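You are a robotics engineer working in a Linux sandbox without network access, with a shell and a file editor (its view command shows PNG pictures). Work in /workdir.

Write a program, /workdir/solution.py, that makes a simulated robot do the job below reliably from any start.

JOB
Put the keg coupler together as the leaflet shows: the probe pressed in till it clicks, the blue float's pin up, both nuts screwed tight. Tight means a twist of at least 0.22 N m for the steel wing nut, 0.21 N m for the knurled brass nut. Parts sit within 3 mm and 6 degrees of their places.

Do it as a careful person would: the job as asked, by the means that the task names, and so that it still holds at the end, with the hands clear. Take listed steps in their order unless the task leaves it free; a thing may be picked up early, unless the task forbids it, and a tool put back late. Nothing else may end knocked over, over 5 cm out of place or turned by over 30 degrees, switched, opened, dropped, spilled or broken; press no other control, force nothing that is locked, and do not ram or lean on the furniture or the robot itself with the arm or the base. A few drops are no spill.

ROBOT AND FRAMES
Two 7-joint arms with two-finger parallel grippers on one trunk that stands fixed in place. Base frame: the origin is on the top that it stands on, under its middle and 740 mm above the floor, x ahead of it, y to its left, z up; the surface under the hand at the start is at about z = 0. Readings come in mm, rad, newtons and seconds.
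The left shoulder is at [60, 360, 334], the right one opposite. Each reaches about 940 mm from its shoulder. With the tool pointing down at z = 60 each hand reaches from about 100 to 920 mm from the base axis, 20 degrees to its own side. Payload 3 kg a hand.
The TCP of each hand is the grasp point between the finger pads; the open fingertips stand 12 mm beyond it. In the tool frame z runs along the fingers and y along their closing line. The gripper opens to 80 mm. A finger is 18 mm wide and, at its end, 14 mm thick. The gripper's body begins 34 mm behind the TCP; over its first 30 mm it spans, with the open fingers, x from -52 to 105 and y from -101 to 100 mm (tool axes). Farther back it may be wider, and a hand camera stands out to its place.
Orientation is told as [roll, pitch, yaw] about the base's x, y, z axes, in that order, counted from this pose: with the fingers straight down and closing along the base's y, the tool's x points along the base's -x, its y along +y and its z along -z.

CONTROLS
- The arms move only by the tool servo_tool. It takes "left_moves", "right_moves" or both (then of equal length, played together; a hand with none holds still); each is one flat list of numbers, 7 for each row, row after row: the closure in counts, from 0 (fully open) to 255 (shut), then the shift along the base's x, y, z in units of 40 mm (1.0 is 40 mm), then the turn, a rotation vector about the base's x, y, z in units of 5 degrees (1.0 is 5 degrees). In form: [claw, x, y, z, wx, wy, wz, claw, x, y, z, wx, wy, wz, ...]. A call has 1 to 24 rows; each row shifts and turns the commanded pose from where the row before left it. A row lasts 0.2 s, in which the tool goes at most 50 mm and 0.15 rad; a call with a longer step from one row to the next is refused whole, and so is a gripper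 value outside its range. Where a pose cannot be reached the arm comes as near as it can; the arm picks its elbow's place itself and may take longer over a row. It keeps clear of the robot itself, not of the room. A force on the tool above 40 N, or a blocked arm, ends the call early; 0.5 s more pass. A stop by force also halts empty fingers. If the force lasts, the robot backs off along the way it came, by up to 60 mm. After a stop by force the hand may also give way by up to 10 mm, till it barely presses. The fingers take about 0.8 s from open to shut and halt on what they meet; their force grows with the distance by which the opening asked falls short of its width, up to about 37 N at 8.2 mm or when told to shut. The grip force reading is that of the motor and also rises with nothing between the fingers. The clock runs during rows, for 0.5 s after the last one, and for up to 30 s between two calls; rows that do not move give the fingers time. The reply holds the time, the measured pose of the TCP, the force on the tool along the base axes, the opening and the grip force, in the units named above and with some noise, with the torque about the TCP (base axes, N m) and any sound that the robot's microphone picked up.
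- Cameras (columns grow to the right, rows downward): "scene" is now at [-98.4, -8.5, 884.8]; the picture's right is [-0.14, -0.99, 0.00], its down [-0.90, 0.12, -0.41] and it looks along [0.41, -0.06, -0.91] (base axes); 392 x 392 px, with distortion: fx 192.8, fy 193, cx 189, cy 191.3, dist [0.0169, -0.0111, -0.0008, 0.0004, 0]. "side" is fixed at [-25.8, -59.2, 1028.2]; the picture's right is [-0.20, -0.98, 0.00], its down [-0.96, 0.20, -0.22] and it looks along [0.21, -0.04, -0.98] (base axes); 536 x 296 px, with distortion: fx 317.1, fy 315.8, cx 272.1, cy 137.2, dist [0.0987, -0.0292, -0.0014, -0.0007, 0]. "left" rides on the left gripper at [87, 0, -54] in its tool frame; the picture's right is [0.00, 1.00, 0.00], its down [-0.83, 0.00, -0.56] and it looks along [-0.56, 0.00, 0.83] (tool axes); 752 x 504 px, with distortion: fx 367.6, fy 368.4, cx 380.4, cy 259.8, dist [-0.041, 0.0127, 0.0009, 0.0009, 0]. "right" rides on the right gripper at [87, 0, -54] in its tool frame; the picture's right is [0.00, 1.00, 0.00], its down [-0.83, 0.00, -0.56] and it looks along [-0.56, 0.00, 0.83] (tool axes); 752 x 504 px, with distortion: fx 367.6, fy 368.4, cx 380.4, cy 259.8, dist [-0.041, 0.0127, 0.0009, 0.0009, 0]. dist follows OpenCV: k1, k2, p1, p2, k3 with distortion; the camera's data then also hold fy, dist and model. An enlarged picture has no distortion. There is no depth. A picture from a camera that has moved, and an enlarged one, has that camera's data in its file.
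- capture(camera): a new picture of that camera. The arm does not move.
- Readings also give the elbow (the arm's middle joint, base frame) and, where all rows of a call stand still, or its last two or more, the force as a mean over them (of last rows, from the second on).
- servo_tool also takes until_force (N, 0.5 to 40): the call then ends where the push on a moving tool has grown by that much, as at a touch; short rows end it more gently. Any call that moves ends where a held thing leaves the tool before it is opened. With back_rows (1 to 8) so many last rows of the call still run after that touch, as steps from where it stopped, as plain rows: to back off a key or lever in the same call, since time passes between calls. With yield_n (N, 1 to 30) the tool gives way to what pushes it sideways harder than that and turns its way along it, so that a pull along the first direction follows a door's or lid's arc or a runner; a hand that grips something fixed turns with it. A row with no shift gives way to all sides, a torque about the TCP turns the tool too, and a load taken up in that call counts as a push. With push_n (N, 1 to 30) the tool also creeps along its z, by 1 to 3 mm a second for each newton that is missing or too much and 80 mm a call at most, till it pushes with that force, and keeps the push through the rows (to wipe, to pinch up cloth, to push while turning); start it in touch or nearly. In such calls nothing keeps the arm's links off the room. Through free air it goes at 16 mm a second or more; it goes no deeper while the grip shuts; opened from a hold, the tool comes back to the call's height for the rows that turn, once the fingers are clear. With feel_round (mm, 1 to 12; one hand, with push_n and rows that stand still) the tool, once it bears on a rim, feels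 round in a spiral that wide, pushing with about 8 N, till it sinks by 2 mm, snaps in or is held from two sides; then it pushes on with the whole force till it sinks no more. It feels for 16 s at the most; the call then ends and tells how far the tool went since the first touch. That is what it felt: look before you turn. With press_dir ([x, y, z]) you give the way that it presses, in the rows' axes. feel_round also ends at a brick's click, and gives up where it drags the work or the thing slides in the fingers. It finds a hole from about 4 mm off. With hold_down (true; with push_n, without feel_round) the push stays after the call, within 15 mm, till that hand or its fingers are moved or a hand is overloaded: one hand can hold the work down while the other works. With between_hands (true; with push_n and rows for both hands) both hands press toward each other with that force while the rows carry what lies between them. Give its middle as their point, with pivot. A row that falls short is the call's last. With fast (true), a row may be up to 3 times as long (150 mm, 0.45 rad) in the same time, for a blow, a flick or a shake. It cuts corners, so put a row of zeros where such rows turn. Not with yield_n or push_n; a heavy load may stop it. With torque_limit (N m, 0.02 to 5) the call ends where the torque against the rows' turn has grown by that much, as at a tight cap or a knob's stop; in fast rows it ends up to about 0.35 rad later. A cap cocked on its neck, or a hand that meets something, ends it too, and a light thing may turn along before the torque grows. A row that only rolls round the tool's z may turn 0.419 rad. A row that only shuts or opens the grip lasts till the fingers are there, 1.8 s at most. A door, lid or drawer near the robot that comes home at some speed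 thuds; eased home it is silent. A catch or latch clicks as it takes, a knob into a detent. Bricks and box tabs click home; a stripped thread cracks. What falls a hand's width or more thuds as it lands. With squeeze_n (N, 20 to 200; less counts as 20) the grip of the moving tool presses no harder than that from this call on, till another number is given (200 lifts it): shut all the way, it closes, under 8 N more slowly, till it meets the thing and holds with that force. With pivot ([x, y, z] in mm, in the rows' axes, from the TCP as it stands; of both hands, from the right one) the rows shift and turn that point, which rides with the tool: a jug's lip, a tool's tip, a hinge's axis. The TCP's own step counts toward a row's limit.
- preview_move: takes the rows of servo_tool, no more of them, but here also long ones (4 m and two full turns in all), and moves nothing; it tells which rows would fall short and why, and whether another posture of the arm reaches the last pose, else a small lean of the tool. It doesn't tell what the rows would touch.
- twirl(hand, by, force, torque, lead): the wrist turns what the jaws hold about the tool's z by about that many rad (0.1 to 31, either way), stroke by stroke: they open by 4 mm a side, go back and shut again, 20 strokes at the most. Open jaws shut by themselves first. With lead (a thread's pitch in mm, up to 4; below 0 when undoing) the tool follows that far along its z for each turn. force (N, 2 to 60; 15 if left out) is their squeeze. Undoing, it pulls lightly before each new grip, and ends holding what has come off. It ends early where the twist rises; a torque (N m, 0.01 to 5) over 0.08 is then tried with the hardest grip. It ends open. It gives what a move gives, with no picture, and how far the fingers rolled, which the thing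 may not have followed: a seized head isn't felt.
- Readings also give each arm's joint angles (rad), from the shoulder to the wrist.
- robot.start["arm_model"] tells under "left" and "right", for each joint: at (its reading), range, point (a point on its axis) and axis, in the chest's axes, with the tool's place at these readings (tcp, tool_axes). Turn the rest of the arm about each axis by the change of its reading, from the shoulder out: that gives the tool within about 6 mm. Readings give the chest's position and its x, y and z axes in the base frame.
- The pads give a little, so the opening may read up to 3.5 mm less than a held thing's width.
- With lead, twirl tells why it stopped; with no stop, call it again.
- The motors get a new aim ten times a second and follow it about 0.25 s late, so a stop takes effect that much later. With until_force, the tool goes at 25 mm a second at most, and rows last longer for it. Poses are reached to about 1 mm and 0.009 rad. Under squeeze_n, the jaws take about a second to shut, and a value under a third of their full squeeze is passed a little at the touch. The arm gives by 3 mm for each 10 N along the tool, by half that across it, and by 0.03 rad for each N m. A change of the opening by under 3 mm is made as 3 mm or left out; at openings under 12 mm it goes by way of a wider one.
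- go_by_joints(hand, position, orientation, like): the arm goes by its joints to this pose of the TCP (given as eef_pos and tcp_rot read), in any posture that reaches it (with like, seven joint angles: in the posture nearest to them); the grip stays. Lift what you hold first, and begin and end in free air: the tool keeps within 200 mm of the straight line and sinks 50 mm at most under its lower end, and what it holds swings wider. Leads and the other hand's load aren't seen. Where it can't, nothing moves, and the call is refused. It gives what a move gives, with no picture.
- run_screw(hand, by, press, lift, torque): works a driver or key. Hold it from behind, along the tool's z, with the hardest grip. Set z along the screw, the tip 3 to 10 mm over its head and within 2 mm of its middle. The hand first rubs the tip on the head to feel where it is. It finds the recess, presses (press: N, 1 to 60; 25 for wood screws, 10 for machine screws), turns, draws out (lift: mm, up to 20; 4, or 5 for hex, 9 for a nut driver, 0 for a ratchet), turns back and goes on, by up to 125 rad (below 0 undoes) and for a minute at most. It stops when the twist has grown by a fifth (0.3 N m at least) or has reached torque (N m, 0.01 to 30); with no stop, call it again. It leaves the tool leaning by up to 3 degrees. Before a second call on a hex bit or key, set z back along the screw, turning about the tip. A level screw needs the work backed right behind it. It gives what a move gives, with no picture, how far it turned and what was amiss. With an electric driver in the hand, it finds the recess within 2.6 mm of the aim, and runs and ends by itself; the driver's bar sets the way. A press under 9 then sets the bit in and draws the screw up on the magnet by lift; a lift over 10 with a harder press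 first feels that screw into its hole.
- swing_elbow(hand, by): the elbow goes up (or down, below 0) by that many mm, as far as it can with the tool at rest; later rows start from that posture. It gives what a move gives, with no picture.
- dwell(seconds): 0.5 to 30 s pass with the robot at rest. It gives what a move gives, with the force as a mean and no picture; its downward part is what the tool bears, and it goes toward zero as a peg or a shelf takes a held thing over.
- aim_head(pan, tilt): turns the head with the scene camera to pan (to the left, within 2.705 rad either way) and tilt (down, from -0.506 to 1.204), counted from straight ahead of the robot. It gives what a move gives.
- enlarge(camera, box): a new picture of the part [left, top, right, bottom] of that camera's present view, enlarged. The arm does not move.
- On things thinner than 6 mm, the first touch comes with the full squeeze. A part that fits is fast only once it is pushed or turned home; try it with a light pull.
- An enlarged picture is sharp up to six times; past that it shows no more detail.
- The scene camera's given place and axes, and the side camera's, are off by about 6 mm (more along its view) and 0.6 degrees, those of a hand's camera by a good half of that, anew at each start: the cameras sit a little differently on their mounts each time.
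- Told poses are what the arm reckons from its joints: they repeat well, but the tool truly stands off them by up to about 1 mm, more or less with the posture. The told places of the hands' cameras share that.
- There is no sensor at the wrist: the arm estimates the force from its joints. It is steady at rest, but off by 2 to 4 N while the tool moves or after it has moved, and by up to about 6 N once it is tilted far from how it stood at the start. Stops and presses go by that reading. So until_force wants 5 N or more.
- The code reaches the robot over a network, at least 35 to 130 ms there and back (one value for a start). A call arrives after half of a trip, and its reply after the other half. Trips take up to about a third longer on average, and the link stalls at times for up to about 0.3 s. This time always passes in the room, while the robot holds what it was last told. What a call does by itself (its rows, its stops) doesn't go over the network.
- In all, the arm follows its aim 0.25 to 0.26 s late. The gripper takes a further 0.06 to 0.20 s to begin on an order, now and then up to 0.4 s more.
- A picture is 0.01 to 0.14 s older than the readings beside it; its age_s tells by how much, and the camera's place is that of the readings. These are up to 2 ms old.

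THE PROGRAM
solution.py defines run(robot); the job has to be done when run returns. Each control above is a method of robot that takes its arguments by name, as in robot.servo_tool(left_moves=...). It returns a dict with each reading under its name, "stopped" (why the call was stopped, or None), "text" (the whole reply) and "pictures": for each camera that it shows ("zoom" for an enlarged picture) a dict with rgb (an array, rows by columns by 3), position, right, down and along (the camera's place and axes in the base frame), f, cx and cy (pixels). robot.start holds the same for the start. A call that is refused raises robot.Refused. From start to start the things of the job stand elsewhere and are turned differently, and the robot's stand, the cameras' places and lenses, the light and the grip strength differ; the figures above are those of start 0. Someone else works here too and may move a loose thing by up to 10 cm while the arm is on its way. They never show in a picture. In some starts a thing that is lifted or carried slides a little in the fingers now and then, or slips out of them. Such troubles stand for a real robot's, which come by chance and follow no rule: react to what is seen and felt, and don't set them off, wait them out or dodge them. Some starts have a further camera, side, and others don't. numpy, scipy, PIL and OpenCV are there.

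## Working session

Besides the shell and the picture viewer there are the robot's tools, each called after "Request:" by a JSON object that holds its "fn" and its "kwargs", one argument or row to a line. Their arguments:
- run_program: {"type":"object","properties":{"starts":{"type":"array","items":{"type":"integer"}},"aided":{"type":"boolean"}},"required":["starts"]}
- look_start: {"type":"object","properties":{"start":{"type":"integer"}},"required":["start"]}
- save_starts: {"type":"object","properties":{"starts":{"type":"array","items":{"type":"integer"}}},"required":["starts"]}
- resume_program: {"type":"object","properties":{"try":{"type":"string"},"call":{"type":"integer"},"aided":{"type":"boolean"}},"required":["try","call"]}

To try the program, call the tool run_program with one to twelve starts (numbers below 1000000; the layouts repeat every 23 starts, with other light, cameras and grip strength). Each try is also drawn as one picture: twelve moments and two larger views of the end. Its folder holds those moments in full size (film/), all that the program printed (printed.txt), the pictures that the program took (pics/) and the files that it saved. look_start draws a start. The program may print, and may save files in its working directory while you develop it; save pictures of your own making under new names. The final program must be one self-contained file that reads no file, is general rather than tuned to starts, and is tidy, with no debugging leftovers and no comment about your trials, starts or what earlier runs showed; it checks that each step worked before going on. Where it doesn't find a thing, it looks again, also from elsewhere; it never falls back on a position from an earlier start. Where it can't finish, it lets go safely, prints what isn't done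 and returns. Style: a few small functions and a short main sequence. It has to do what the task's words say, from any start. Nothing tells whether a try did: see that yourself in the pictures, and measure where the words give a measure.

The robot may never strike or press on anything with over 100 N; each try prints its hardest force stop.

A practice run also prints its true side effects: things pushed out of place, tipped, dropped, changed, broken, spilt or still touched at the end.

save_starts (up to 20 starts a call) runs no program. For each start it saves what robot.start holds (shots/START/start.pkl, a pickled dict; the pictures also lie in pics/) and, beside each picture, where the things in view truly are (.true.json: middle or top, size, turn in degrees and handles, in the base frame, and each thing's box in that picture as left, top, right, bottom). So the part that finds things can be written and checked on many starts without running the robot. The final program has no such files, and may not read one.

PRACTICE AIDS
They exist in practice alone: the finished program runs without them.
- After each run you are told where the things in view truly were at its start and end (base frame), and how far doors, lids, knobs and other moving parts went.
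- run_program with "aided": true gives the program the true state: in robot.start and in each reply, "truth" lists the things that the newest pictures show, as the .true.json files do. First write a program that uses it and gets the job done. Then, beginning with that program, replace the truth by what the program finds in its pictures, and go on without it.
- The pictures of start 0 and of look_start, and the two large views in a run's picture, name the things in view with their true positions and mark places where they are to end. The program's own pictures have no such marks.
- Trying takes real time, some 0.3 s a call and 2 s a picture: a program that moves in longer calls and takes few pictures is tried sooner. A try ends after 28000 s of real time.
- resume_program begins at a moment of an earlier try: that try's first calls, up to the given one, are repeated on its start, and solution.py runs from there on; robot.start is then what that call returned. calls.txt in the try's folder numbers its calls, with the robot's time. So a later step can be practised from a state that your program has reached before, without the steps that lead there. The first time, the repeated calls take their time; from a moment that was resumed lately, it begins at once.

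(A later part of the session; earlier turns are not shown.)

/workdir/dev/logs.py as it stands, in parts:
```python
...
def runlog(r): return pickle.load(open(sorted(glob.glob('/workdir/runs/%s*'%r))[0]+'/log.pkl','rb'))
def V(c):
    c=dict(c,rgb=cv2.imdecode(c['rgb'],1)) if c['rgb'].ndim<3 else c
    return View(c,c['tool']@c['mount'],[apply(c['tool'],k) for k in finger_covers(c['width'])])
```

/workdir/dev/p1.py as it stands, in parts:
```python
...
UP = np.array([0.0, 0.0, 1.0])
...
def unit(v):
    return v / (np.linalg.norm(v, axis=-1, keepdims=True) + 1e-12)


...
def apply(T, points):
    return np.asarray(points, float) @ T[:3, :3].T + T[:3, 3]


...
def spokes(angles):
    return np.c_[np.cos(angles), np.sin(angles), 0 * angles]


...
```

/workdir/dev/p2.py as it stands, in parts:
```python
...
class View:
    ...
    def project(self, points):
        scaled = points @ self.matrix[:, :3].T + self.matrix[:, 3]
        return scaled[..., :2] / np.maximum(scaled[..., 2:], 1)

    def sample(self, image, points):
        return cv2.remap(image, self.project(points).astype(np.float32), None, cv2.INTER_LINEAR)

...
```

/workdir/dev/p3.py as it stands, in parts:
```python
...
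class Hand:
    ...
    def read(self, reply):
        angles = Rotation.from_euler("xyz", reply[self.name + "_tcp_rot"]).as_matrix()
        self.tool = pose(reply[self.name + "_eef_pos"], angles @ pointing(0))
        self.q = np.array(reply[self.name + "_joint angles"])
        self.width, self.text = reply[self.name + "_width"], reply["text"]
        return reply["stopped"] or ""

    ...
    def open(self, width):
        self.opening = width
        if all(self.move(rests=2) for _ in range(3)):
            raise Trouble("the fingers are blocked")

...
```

View /workdir/runs/037_start127/film.png

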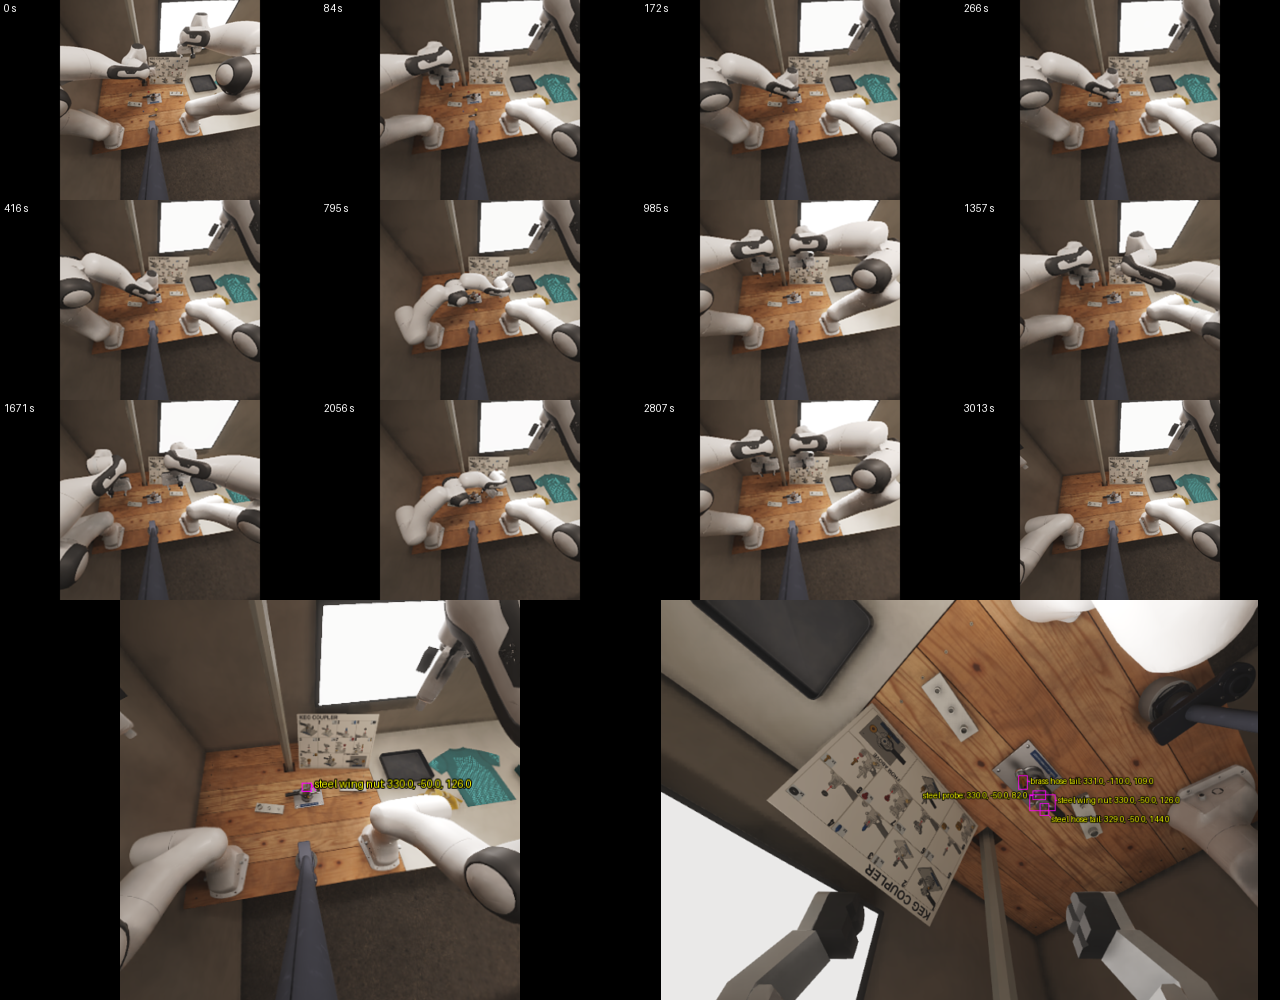

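```bash
cd /workdir/runs; sed -n '/STEP mount BRASS_NUT/,$p' 037_start137/notes.txt | head -75 | cut -c1-170
```

```text
[120 c595] STEP mount BRASS_NUT t 1049.7
[120 c597] plan take R 5.75 [509.8  28.2  19.3][ 0.14 -0.1  -0.98] w 45.0 t 0.0
[121 c607] take loc BRASS_NUT [509.1  27.9   0.4][0. 0. 1.] d[-1.7  0.4  0. ] v1 0.33 p0.52 err[ 0.1 -1.1  0.1] tilt0
[121 c613] EVENT move<take<mount stopped in row 3 (right hand): the held thing left the tool; the commanded pose is now the measured one
[121 c613] TROUBLE stopped in row 3 (right hand): the held thing left the tool; the commanded pose is now the measured one
[121 c613] RETRY mount BRASS_NUT t 1077.8
[126 c629] find_part loc BRASS_NUT [458.2  -8.1   0.9][0. 0. 1.] d[ 0.9  1.1 -0. ] v1 0.15 p0.26 err[-0.8 -0.1  0.7] tilt180
[126 c629] find_part loc BRASS_NUT [458.6  -7.8  19.5][ 0.  0. -1.] d[1.3 1.3 0. ] v1 0.16 p0.23 err[-0.4  0.2 -0.2] tilt180
[126 c629] find_part loc BRASS_NUT [446.   -5.2  15. ][ 0.6  -0.8   0.01] d[-5.5 -3.8 -0.4] v1 0.17 p0.25 err[-7.1 -5.   5.1] tilt180
[127 c630] find_part loc BRASS_NUT [ 406.5 -103.4    8.5][0. 0. 1.] d[-4.1  0.3 -0. ] v1 0.12 p0.33 err[-52.5 -95.4   8.3] tilt180
[127 c630] find_part loc BRASS_NUT [ 405.2 -102.9   27.5][ 0.  0. -1.] d[-5.4  0.8 -0. ] v1 0.12 p0.36 err[-53.8 -94.9   7.7] tilt180
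[127 c630] find_part loc BRASS_NUT [402.3 -93.1  23.6][ 0.21 -0.98 -0.01] d[-6.3  1.1 -0.1] v1 0.14 p0.40 err[-54.7 -94.6  13.4] tilt180
[128 c631] find_part loc BRASS_NUT [ 345.4 -150.9   -0.4][0. 0. 1.] d[-0.1  5.4  0. ] v1 0.08 p0.34 err[-113.6 -142.9   -0.6] tilt180
[128 c631] find_part loc BRASS_NUT [ 345.4 -149.5   19.5][ 0. -0. -1.] d[-0.2  6.8 -0. ] v1 0.08 p0.34 err[-113.6 -141.5   -0.3] tilt180
[128 c631] find_part loc BRASS_NUT [ 357.6 -150.1   15.3][-1.    0.01  0.01] d[ 2.3  6.2 -0.1] v1 0.12 p0.34 err[-111.1 -142.     5.4] tilt180
[129 c632] find_part loc BRASS_NUT [458.5  -7.9  19.8][ 0.  0. -1.] d[-0.4  1.2 -0. ] v1 0.16 p0.24 err[-0.5  0.1  0. ] tilt180
[129 c632] find_part loc BRASS_NUT [458.8  -7.8   0. ][0. 0. 1.] d[-0.1  1.4  0. ] v1 0.15 p0.26 err[-0.2  0.2 -0.2] tilt180
[129 c632] find_part loc BRASS_NUT [445.9  -5.4  15.3][ 0.6 -0.8  0. ] d[-7.2 -4.  -0.2] v1 0.17 p0.25 err[-7.3 -5.2  5.3] tilt180
[130 c633] find_part loc BRASS_NUT [404.5 -99.7  27.4][ 0.  0. -1.] d[-0.2 -0.4 -0. ] v1 0.13 p0.47 err[-54.5 -91.7   7.6] tilt180
[130 c633] find_part loc BRASS_NUT [403.9 -98.4   8. ][0. 0. 1.] d[-0.8  0.9 -0. ] v1 0.12 p0.33 err[-55.1 -90.4   7.7] tilt180
[130 c633] find_part loc BRASS_NUT [ 416.2 -104.1   22.7][-0.77  0.64 -0.01] d[ 4.1  1.5 -0.8] v1 0.16 p0.52 err[-50.2 -89.8  12.7] tilt180
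[131 c634] find_part loc BRASS_NUT [ 346.1 -151.7   19.2][ 0. -0. -1.] d[ 0.1  4.4 -0. ] v1 0.06 p0.34 err[-112.9 -143.7   -0.6] tilt180
[131 c634] find_part loc BRASS_NUT [ 345.3 -149.5    0. ][0. 0. 1.] d[-0.7  6.6  0. ] v1 0.09 p0.34 err[-113.7 -141.5   -0.2] tilt180
[131 c634] find_part loc BRASS_NUT [ 357.5 -150.1   15.6][-1.    0.01  0.  ] d[1.7 6.1 0.1] v1 0.11 p0.34 err[-111.2 -142.     5.6] tilt180
[132 c635] find_part loc BRASS_NUT [461.1 -19.   12.4][-0.63  0.78 -0.01] d[-0.7 -3.9 -0.3] v1 0.15 p0.26 err[-4.  -3.4  2.3] tilt180
[132 c635] find_part loc BRASS_NUT [458.8  -7.8   0. ][0. 0. 1.] d[ 3.1 -0.2  0. ] v1 0.14 p0.26 err[-0.2  0.2 -0.2] tilt180
[132 c635] find_part loc BRASS_NUT [458.7  -7.8  19.5][ 0.  0. -1.] d[ 3.  -0.3 -0. ] v1 0.16 p0.24 err[-0.3  0.2 -0.3] tilt180
[133 c636] find_part loc BRASS_NUT [ 412.7 -192.    12. ][1.   0.06 0.04] d[-0.  -3.   0.2] v1 0.08 p0.23 err[ -36.5 -183.4    2.4] tilt180
[133 c636] find_part loc BRASS_NUT [ 428.  -185.4    0. ][0. 0. 1.] d[5.6 3.  0. ] v1 0.03 p0.25 err[ -31.  -177.4   -0.2] tilt180
[133 c636] find_part loc BRASS_NUT [ 419.8 -197.6   19.5][ 0.  0. -1.] d[-2.6 -9.2 -0. ] v1 0.04 p0.24 err[ -39.2 -189.6   -0.3] tilt180
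[134 c637] find_part loc BRASS_NUT [304.7 -30.1  15.3][0.99 0.   0.11] d[-0.  -0.2  0.2] v1 0.1 p0.24 err[-144.7  -22.     6.4] tilt180
[134 c637] find_part loc BRASS_NUT [305.9 -36.8  -0. ][0. 0. 1.] d[-8.5 -6.9 -0. ] v1 0.04 p0.33 err[-153.1  -28.8   -0.3] tilt180
[134 c637] find_part loc BRASS_NUT [305.9 -36.9  19.5][ 0. -0. -1.] d[-8.4 -7.  -0. ] v1 0.03 p0.33 err[-153.1  -28.9   -0.3] tilt180
[135 c638] find_part loc BRASS_NUT [452.9  -4.1   0.1][0. 0. 1.] d[ 4.  -4.8 -0. ] v1 0.05 p0.14 err[-6.1  3.9 -0.2] tilt180
[135 c638] find_part loc BRASS_NUT [458.6  -7.8  19.5][ 0.  0. -1.] d[ 9.8 -8.5  0. ] v1 0.16 p0.23 err[-0.4  0.2 -0.2] tilt180
[135 c638] find_part loc BRASS_NUT [462.3 -16.1  15.4][-0.65  0.76  0.01] d[ 7.2 -9.3  0. ] v1 0.11 p0.25 err[-3.  -0.7  5.5] tilt180
[136 c639] find_part loc BRASS_NUT [ 413.  -100.9    8.6][0. 0. 1.] d[2.3 2.7 0. ] v1 0.11 p0.41 err[-46.  -92.9   8.4] tilt180
[136 c639] find_part loc BRASS_NUT [ 405.2 -102.9   27.5][ 0.  0. -1.] d[-5.5  0.6 -0. ] v1 0.12 p0.36 err[-53.8 -94.9   7.7] tilt180
[136 c639] find_part loc BRASS_NUT [402.3 -92.9  24.1][ 0.19 -0.98 -0.03] d[-6.6  1.   0.3] v1 0.16 p0.41 err[-54.9 -94.5  13.8] tilt180
[137 c640] find_part loc BRASS_NUT [453.7  31.2   0.3][0. 0. 1.] d[ 3.8 -5.   0. ] v1 0.03 p0.20 err[-5.3 39.2  0. ] tilt180
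[137 c640] find_part loc BRASS_NUT [455.6  27.1  19.5][ 0. -0. -1.] d[ 5.7 -9.1 -0. ] v1 0.04 p0.21 err[-3.4 35.1 -0.3] tilt180
[137 c640] find_part loc BRASS_NUT [465.3  27.2  15.7][-1.   -0.02 -0.  ] d[ 5.6 -9.3  0.2] v1 0.07 p0.21 err[-3.4 34.9  5.7] tilt180
[140 c645] find_part loc BRASS_NUT [-33.5 256.8  -0.2][0. 0. 1.] d[-1.4  4.8  0. ] v1 0.04 p0.36 err[-492.5  264.8   -0.5] tilt180
[140 c645] find_part loc BRASS_NUT [-31.5 252.5  19.5][ 0. -0. -1.] d[ 0.6  0.6 -0. ] v1 0.04 p0.37 err[-490.5  260.5   -0.3] tilt180
[140 c645] find_part loc BRASS_NUT [-41.3 254.8  15.1][0.97 0.22 0.  ] d[ 0.2  5.  -0.4] v1 0.06 p0.34 err[-490.8  265.     5.1] tilt180
[141 c646] find_part loc BRASS_NUT [ -32.2 -263.8   -0. ][0. 0. 1.] d[-1.8 -4.3 -0. ] v1 0.07 p0.36 err[-491.2 -255.8   -0.3] tilt180
[141 c646] find_part loc BRASS_NUT [ -32.  -266.4   19.5][ 0. -0. -1.] d[-1.6 -6.9 -0. ] v1 0.07 p0.36 err[-491.  -258.4   -0.3] tilt180
[141 c646] find_part loc BRASS_NUT [ -19.4 -260.8   15.4][-0.98 -0.19 -0.01] d[ 1.4 -3.1 -0.2] v1 0.11 p0.37 err[-488.  -254.6    5.3] tilt180
[142 c647] find_part loc BRASS_NUT [ 55.  -47.6  -0.2][0. 0. 1.] d[ 4.  -4.6 -0. ] v1 0.05 p0.39 err[-404.   -39.6   -0.4] tilt180
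[142 c647] find_part loc BRASS_NUT [ 50.1 -52.4  19.5][ 0. -0. -1.] d[-1.  -9.3 -0. ] v1 0.04 p0.40 err[-408.9  -44.4   -0.3] tilt180
[142 c647] find_part loc BRASS_NUT [ 49.8 -41.4  15.4][ 0.86 -0.5   0.01] d[ 7.2 -3.3 -0. ] v1 0.07 p0.38 err[-400.7  -38.3    5.5] tilt180
[143 c648] find_part loc BRASS_NUT [-28.6 250.5  19.5][ 0.  0. -1.] d[ 3.7 -0.8 -0. ] v1 0.04 p0.38 err[-487.6  258.5   -0.3] tilt180
[143 c648] find_part loc BRASS_NUT [-28.6 248.8  -0. ][0. 0. 1.] d[ 3.6 -2.4 -0. ] v1 0.04 p0.38 err[-487.6  256.8   -0.3] tilt180
[143 c648] find_part loc BRASS_NUT [-41.6 246.7  15.7][ 0.98  0.18 -0.  ] d[ 0.3 -2.8  0.1] v1 0.06 p0.37 err[-491.   256.4    5.6] tilt180
[144 c649] find_part loc BRASS_NUT [ -32.2 -250.    19.4][ 0. -0. -1.] d[ 0.9 -4.  -0. ] v1 0.04 p0.36 err[-491.2 -242.    -0.3] tilt180
[144 c649] find_part loc BRASS_NUT [ -41.2 -253.    -0. ][0. 0. 1.] d[-8.2 -7.  -0. ] v1 0.05 p0.34 err[-500.2 -245.    -0.3] tilt180
[144 c649] find_part loc BRASS_NUT [ -19.4 -247.6   15.8][-0.87 -0.5  -0.01] d[ 5.2 -6.4  0.2] v1 0.06 p0.36 err[-486.8 -244.4    5.7] tilt180
[145 c650] find_part loc BRASS_NUT [-32.7 231.3  19.5][ 0. -0. -1.] d[ 0.1  0.1 -0. ] v1 0.04 p0.40 err[-491.7  239.3   -0.3] tilt180
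[145 c650] find_part loc BRASS_NUT [-33.1 231.4   0. ][0. 0. 1.] d[-0.3  0.2  0. ] v1 0.04 p0.40 err[-492.1  239.4   -0.2] tilt180
[145 c650] find_part loc BRASS_NUT [-35.7 230.8  15.3][ 0.99  0.11 -0.01] d[ 6.8  0.7 -0.3] v1 0.05 p0.40 err[-485.   239.9    5.2] tilt180
[146 c651] find_part loc BRASS_NUT [90.8 -1.2 15.1][-1.    0.07  0.01] d[-1.3 -0.5  0.1] v1 0.09 p0.30 err[-377.9    7.5    5.2] tilt180
[146 c651] find_part loc BRASS_NUT [74.1 -8.2 -0. ][0. 0. 1.] d[-8.3 -8.3 -0. ] v1 0.05 p0.32 err[-384.9   -0.2   -0.3] tilt180
[146 c651] find_part loc BRASS_NUT [74.5 -7.3 19.5][ 0.  0. -1.] d[-7.9 -7.4 -0. ] v1 0.04 p0.31 err[-384.5    0.7   -0.3] tilt180
[147 c652] find_part loc BRASS_NUT [92.9 23.  15.1][-1.   -0.03  0.01] d[0.5 1.1 0.3] v1 0.08 p0.25 err[-375.8   30.7    5.2] tilt180
[147 c652] find_part loc BRASS_NUT [76.2 27.8  0. ][0. 0. 1.] d[-6.4  6.2  0. ] v1 0.04 p0.28 err[-382.8   35.8   -0.2] tilt180
[147 c652] find_part loc BRASS_NUT [76.2 29.7 19.5][ 0.  0. -1.] d[-6.5  8.1  0. ] v1 0.04 p0.29 err[-382.8   37.7   -0.2] tilt180
[148 c653] find_part loc BRASS_NUT [-36.7 217.3  14.5][ 1.    0.   -0.02] d[ 2.2  4.5 -0.3] v1 0.05 p0.39 err[-486.   225.3    4.3] tilt180
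[148 c653] find_part loc BRASS_NUT [-28.6 203.8  -0. ][0. 0. 1.] d[ 0.6 -9.  -0. ] v1 0.03 p0.34 err[-487.6  211.8   -0.3] tilt180
[148 c653] find_part loc BRASS_NUT [-31.8 205.2  19.5][ 0. -0. -1.] d[-2.6 -7.6  0. ] v1 0.03 p0.36 err[-490.8  213.2   -0.2] tilt180
[149 c654] find_part loc BRASS_NUT [ 320.4 -125.1    0. ][0. 0. 1.] d[0. 0. 0.] v1 0.0 p0.00 err[-138.6 -117.1   -0.2] tilt180
[149 c654] find_part loc BRASS_NUT [ 320.4 -125.1   19.5][ 0.  0. -1.] d[0. 0. 0.] v1 0.0 p0.00 err[-138.6 -117.1   -0.2] tilt180
[149 c654] find_part loc BRASS_NUT [ 310.7 -125.1   15.5][1. 0. 0.] d[0. 0. 0.] v1 0.0 p0.00 err[-138.6 -117.1    5.5] tilt180
[150 c655] find_part loc BRASS_NUT [ 350.4 -125.1    8. ][0. 0. 1.] d[0. 0. 0.] v1 0.0 p0.00 err[-108.6 -117.1    7.8] tilt180
[150 c655] find_part loc BRASS_NUT [ 350.4 -125.1   27.5][ 0.  0. -1.] d[0. 0. 0.] v1 0.0 p0.00 err[-108.6 -117.1    7.8] tilt180
[150 c655] find_part loc BRASS_NUT [ 340.7 -125.1   23.5][1. 0. 0.] d[0. 0. 0.] v1 0.0 p0.00 err[-108.6 -117.1   13.5] tilt180
```

```bash
cd /workdir/dev; cat show.py logs.py; python3 show.py 037_start137 120 125 126 129 r; sed -n '/STEP mount BRASS_NUT/,$p' ../runs/037_start137/notes.txt | grep -v find_part | sed -n 7,30p | cut -c1-170
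```

```text
# show.py run idx...  : montage of logged pictures with noted poses
exec(open('/workdir/dev/logs.py').read())
log=pickle.load(open(sorted(glob.glob('/workdir/runs/%s'%sys.argv[1])+glob.glob('/workdir/runs/%s_*'%sys.argv[1]))[0]+'/log.pkl','rb'))['log']; raw='r' in sys.argv
ims=[]
for i in [int(a) for a in sys.argv[2:] if a!='r']:
    c=log[i]; best={}
    for n,T,sh,who in c.get('fits',[]):
        if n not in best or sh>=best[n][1] or who=='sits': best[n]=(T,sh)
    ims.append(draw(V(c),[(eval(n),T) for n,(T,_) in best.items() if not raw],1.3,text=str(i)))
mont(ims,min(len(ims),3 if len(ims)<=9 else 4),(600 if len(ims)<=6 else 500) if len(ims)<=9 else 420)
exec(open('/workdir/dev/base.py').read())
import glob
class Refused(Exception): pass
def runlog(r): return pickle.load(open(sorted(glob.glob('/workdir/runs/%s*'%r))[0]+'/log.pkl','rb'))
def V(c):
    c=dict(c,rgb=cv2.imdecode(c['rgb'],1)) if c['rgb'].ndim<3 else c
    return View(c,c['tool']@c['mount'],[apply(c['tool'],k) for k in finger_covers(c['width'])])
[179 c688] plan take R 48.98 [459.   -9.8  14.6][-0.17  0.03 -0.98] w 45.0 t 0.0
[180 c695] take loc BRASS_NUT [457.9  -8.2  19.5][ 0.  0. -1.] d[ 0.1  1.4 -0. ] v1 0.18 p0.29 err[-1.1 -0.2 -0.2] tilt180
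[180 c695] TROUBLE it is not where it was
[180 c695] RETRY mount BRASS_NUT t 1235.3
[238 c769] plan take L 21.81 [ 336.8 -128.1   28.9][ 0.04  0.52 -0.86] w 40.33 t -4.66
[240 c779] take loc BRASS_NUT [ 324.3 -117.    23.4][ 1.   -0.01 -0.05] d[-3.3  7.1 -0.5] v2 0.08 p0.17 err[-125.  -109.1   12.9] tilt180
[240 c779] TROUBLE it is not where it was
[240 c779] RETRY mount BRASS_NUT t 1385.6
[298 c854] plan take R 22.89 [ 214.2 -415.7   21.1][-0.64 -0.   -0.77] w 45.0 t 0.0
[300 c862] take loc BRASS_NUT [ 223.4 -413.7   14.5][-1.    0.   -0.03] d[ 1.7  2.  -1.5] v2 0.19 p0.28 err[-245.3 -405.7    4.1] tilt180
[300 c862] TROUBLE it is not where it was
[300 c862] RETRY mount BRASS_NUT t 1518.7
[358 c935] plan take L 23.14 [ 418.  -126.2   29.5][-0.13  0.48 -0.87] w 52.5 t 15.0
[360 c947] take loc BRASS_NUT [ 430.7 -127.6   23. ][-1.  0. -0.] d[ 3.8 -2.5 -0.5] v2 0.01 p0.01 err[ -38.1 -119.5   13. ] tilt180
[360 c947] TROUBLE it is not where it was
[360 c947] RETRY mount BRASS_NUT t 1651.7
[418 c1021] plan take R 54.72 [460.9  -9.3  15.3][-0.13  0.02 -0.99] w 38.0 t 0.0
[419 c1029] take loc BRASS_NUT [458.3  -8.2  19.5][ 0.  0. -1.] d[ 0.5  0.6 -0. ] v1 0.17 p0.28 err[-0.7 -0.2 -0.2] tilt180
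[419 c1029] TROUBLE it is not where it was
[419 c1029] RETRY mount BRASS_NUT t 1792.8
[477 c1103] plan take L 57.92 [460.8  -7.9  14.9][-0.04 -0.01 -1.  ] w 38.0 t 0.0
[478 c1112] take loc BRASS_NUT [459.   -8.4  19.5][ 0.  0. -1.] d[2.1 0.1 0. ] v1 0.16 p0.27 err[ 0.  -0.4 -0.2] tilt180
[478 c1112] TROUBLE it is not where it was
[478 c1112] RETRY mount BRASS_NUT t 1928.7
```

View /tmp/m.png

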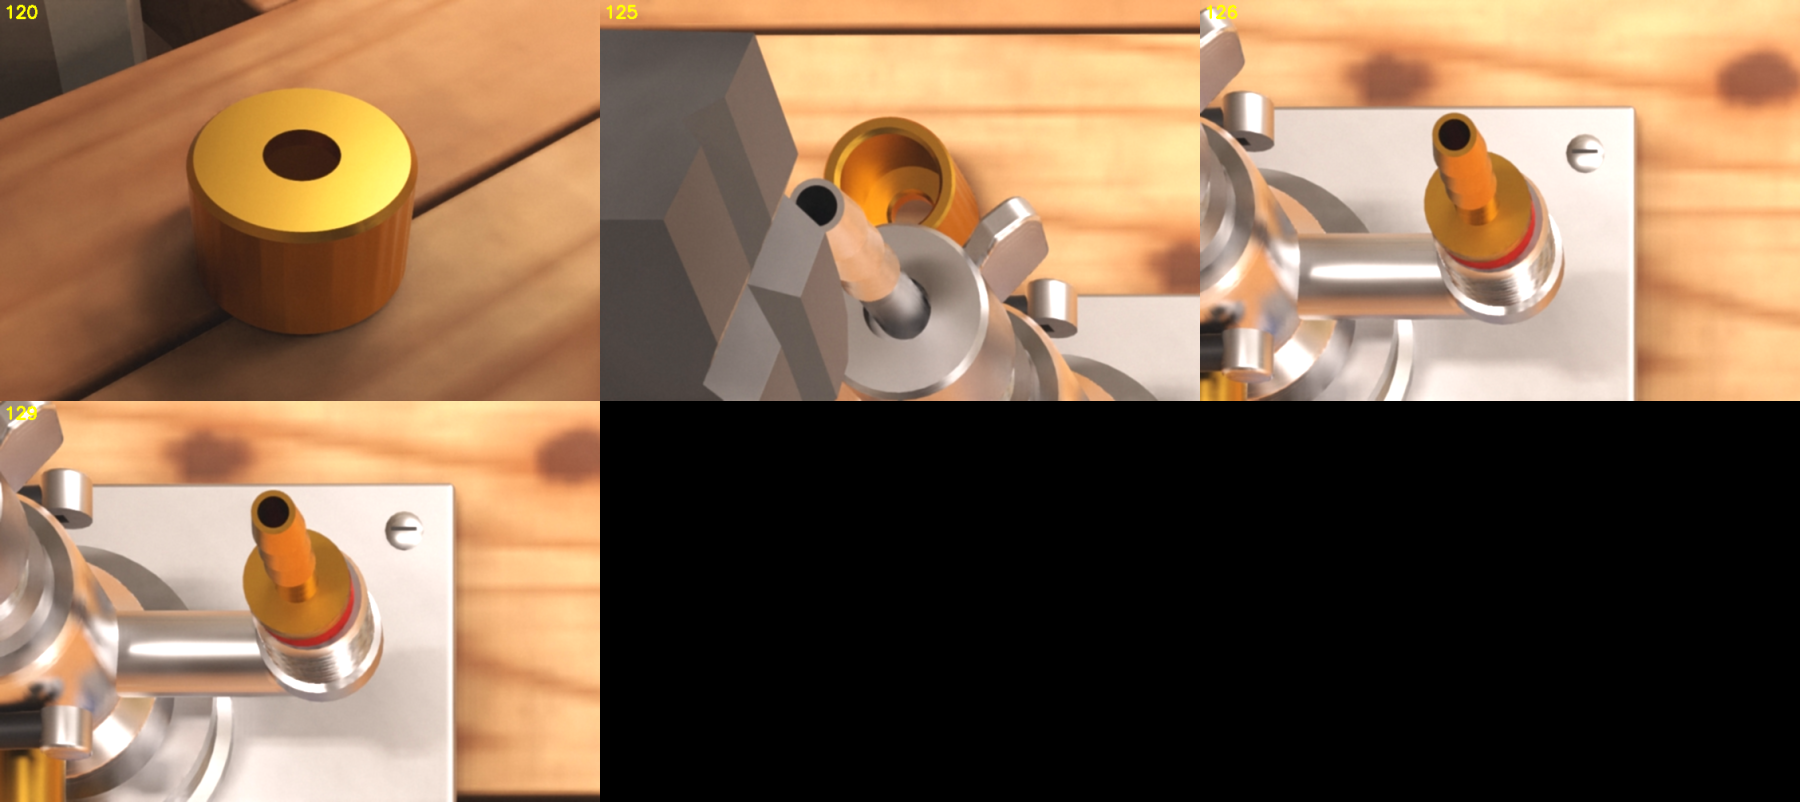

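```bash
cd /workdir/dev; cat e_brass.py | head -40; python3 show.py 037_start137 179 418 477 299; ls ../runs | tr '\n' ' '
```

```text
exec(open('/workdir/dev/logs.py').read())
KEY={'BRASS_TAIL':'brass hose','BRASS_NUT':'brass nut'}
rows=[]
for d in sorted(glob.glob('/workdir/runs/034_*')+glob.glob('/workdir/runs/030_*')):
    try: L=pickle.load(open(d+'/log.pkl','rb'))['log']
    except Exception as e: continue
    for i,c in enumerate(L):
        F=[f for f in c.get('fits',[]) if f[3] in('find_part','take','check_grip','sits') and f[0] in KEY]
        if not F or not c.get('truth'): continue
        v=V(c)
        for n,T,sc,who in F:
            p=eval(n); t=[t for t in c['truth'] if KEY[n] in t['name'] and 'centre' in t]
            err=np.linalg.norm((p.middle(T)-t[0]['centre'])[:2]) if t else 999
            good=err<4 and abs(tilt_of(T)-t[0]['tilt'])<20
            if not good and err<25: continue
            pts,tg=p.outline(T,v.eye); s=v.shows(pts)
            if s.sum()<12: continue
            nr,off,cl=v.nearest_edges(pts[s],tg[s],0.1)
            core=apply(T,p.core); lg=v.sample(v.logs,core[None])[0][v.shows(core)]
            if len(lg): rows.append((n,good,who,cl.sum()/(len(cl)+10),lg,d[-7:],i))
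pickle.dump(rows,open('/tmp/brass.pkl','wb'))
for n in KEY:
    R=sorted([r for r in rows if r[0]==n and r[1]],key=lambda r:r[3]*likeness(r[4],BRASS).mean()**.5)
    for r in R[:14]:
        lg=r[4]; print(n,r[2],r[5],r[6],'share %.2f paint %.2f'%(r[3],likeness(lg,BRASS).mean()),'rg gb g',np.median(np.c_[lg[:,0]-lg[:,1],lg[:,1]-lg[:,2],lg[:,1]],0))
    R=sorted([r for r in rows if r[0]==n and not r[1]],key=lambda r:-r[3])
    for r in R[:6]:
        lg=r[4]; print(' false',n,r[2],r[5],r[6],'share %.2f paint %.2f'%(r[3],likeness(lg,BRASS).mean()),'rg gb g',np.median(np.c_[lg[:,0]-lg[:,1],lg[:,1]-lg[:,2],lg[:,1]],0))
002_start1 004_start0 005_start0 006_start0 007_start0 008_start0 008_start9 009_start1 009_start10 009_start11 009_start12 009_start2 009_start3 009_start4 009_start5 009_start6 009_start7 009_start8 010_start13 010_start14 010_start15 010_start16 010_start17 010_start18 010_start19 010_start20 010_start21 010_start22 011_start5 012_start5 013_start5 014_start5 015_start5 016_start5 017_start5 018_start5 019_start5 020_start5 021_start5 022_start5 023_start5 024_start5 025_start5 026_start5 027_start1 027_start11 027_start2 027_start4 028_start1 029_start1 030_start0 030_start1 030_start10 030_start11 030_start12 030_start13 030_start2 030_start3 030_start6 030_start7 030_start8 030_start9 031_start8 032_start8 033_start8 034_start1 034_start11 034_start14 034_start15 034_start16 034_start17 034_start18 034_start19 034_start20 034_start21 034_start22 034_start3 035_start16 036_start115 036_start116 036_start117 036_start118 036_start119 036_start120 036_start121 036_start122 036_start123 036_start124 036_start125 036_start126 037_start127 037_start128 037_start129 037_start130 037_start131 037_start132 037_start133 037_start134 037_start135 037_start136 037_start137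 037_start138 
```

View /tmp/m.png

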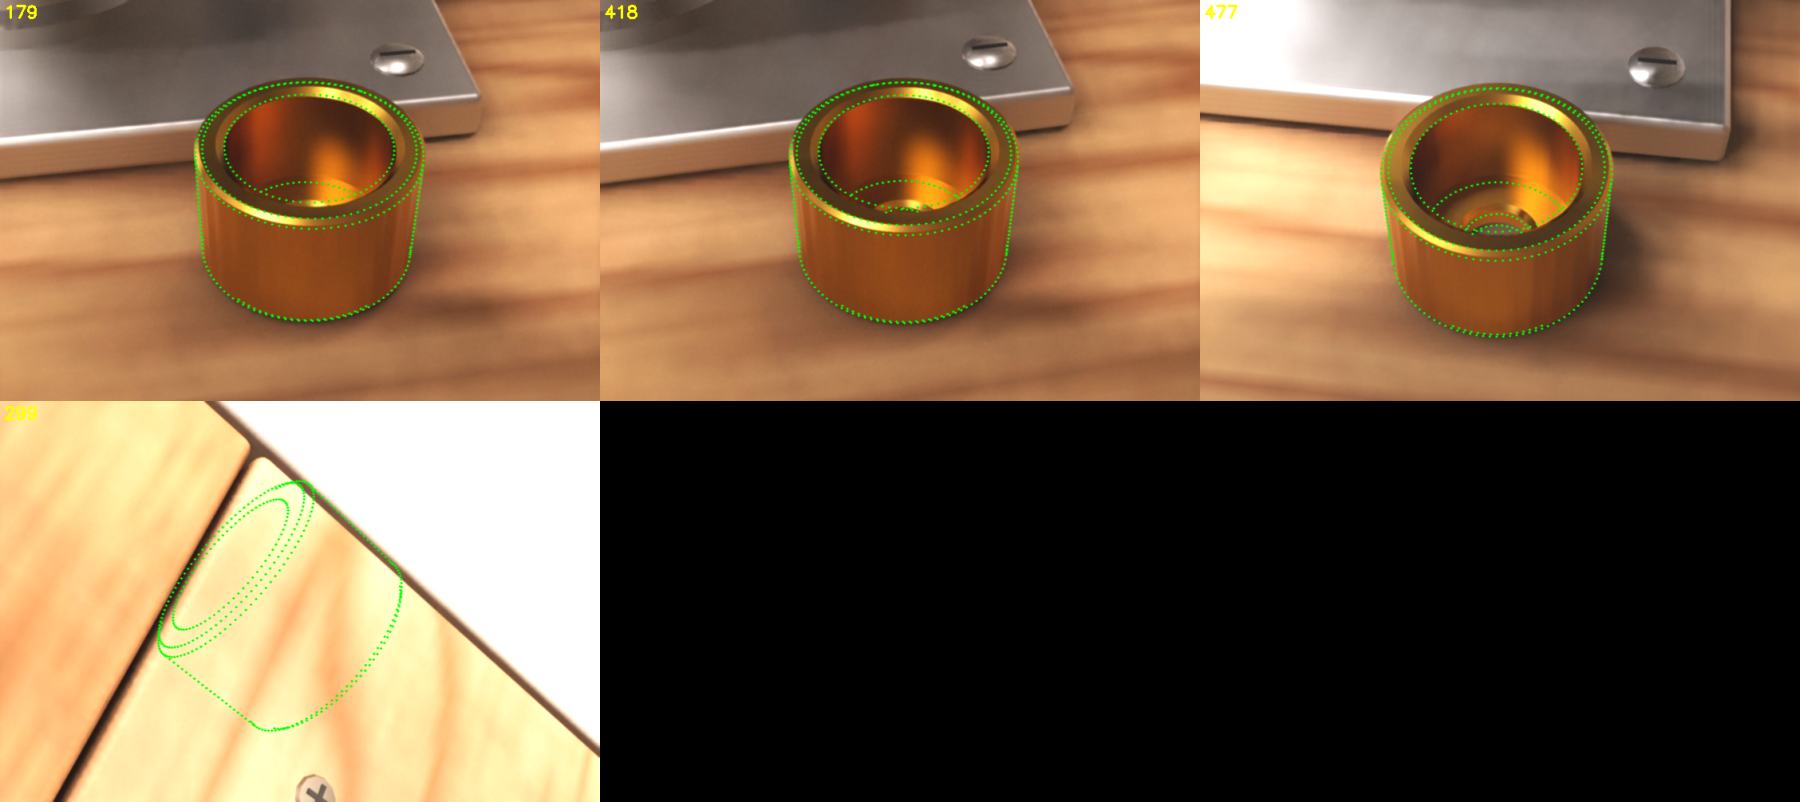

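```bash
cd /workdir/dev; cat > /tmp/n.py <<'EOF'
exec(open('/workdir/dev/logs.py').read())
L=runlog('037_start137')['log']
vs=[V(L[i]) for i in (179,418,477)]
Ts=[[f[1] for f in L[i]['fits']][0] for i in (179,418,477)]
# edge strength as a function of radius at the mouth, for several heights
for v,T in zip(vs,Ts):
    print(T[:3,3].round(2))
    for z in (0,0.5,1,1.5):
        out=[]
        rs=np.arange(10,16.3,0.15)
        for r in rs:
            o=spokes(np.linspace(0,2*np.pi,120,endpoint=False)); P=apply(T,o*r+z*UP); tg=np.cross(UP,o)@T[:3,:3].T
            t=unit(v.project(P+tg/10)-v.project(P)); e=v.sample(v.lines,P[None])[0]
            out.append((e*np.c_[t[:,1]**2-t[:,0]**2,-2*t[:,0]*t[:,1]]).sum(1).mean())
        out=np.array(out); print(z,[(round(rs[k],2),round(out[k],2)) for k in range(1,len(rs)-1) if out[k]>max(out[k-1],out[k+1],0.3)])
c=L[477]; im=cv2.imdecode(c['rgb'],1); print(im.shape)
cv2.imwrite('/tmp/m.png',cv2.resize(im[60:460,180:560,::-1],None,fx=2.6,fy=2.6,interpolation=cv2.INTER_CUBIC))
EOF
python3 /tmp/n.py
```

```text
[457.9   -8.24  19.5 ]
0 [(np.float64(11.2), np.float64(0.48)), (np.float64(13.3), np.float64(0.35)), (np.float64(14.65), np.float64(0.32)), (np.float64(15.7), np.float64(0.7))]
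0.5 [(np.float64(11.8), np.float64(0.78)), (np.float64(14.05), np.float64(0.43)), (np.float64(15.7), np.float64(0.54))]
1 [(np.float64(11.8), np.float64(0.6)), (np.float64(14.8), np.float64(0.48))]
1.5 [(np.float64(12.85), np.float64(0.44))]
[458.33  -8.18  19.5 ]
0 [(np.float64(11.2), np.float64(0.45)), (np.float64(13.15), np.float64(0.4)), (np.float64(14.65), np.float64(0.33)), (np.float64(15.55), np.float64(0.68))]
0.5 [(np.float64(11.65), np.float64(0.74)), (np.float64(13.9), np.float64(0.4)), (np.float64(15.7), np.float64(0.59))]
1 [(np.float64(11.8), np.float64(0.61)), (np.float64(14.95), np.float64(0.43))]
1.5 [(np.float64(12.55), np.float64(0.4)), (np.float64(14.8), np.float64(0.38)), (np.float64(15.4), np.float64(0.3))]
[459.    -8.36  19.5 ]
0 [(np.float64(11.65), np.float64(0.54)), (np.float64(13.3), np.float64(0.3)), (np.float64(14.65), np.float64(0.34)), (np.float64(15.55), np.float64(0.77))]
0.5 [(np.float64(11.8), np.float64(0.77)), (np.float64(14.05), np.float64(0.43)), (np.float64(15.55), np.float64(0.49))]
1 [(np.float64(11.8), np.float64(0.53)), (np.float64(14.05), np.float64(0.33)), (np.float64(14.8), np.float64(0.36))]
1.5 [(np.float64(12.4), np.float64(0.33)), (np.float64(14.8), np.float64(0.41))]
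(503, 752, 3)
```

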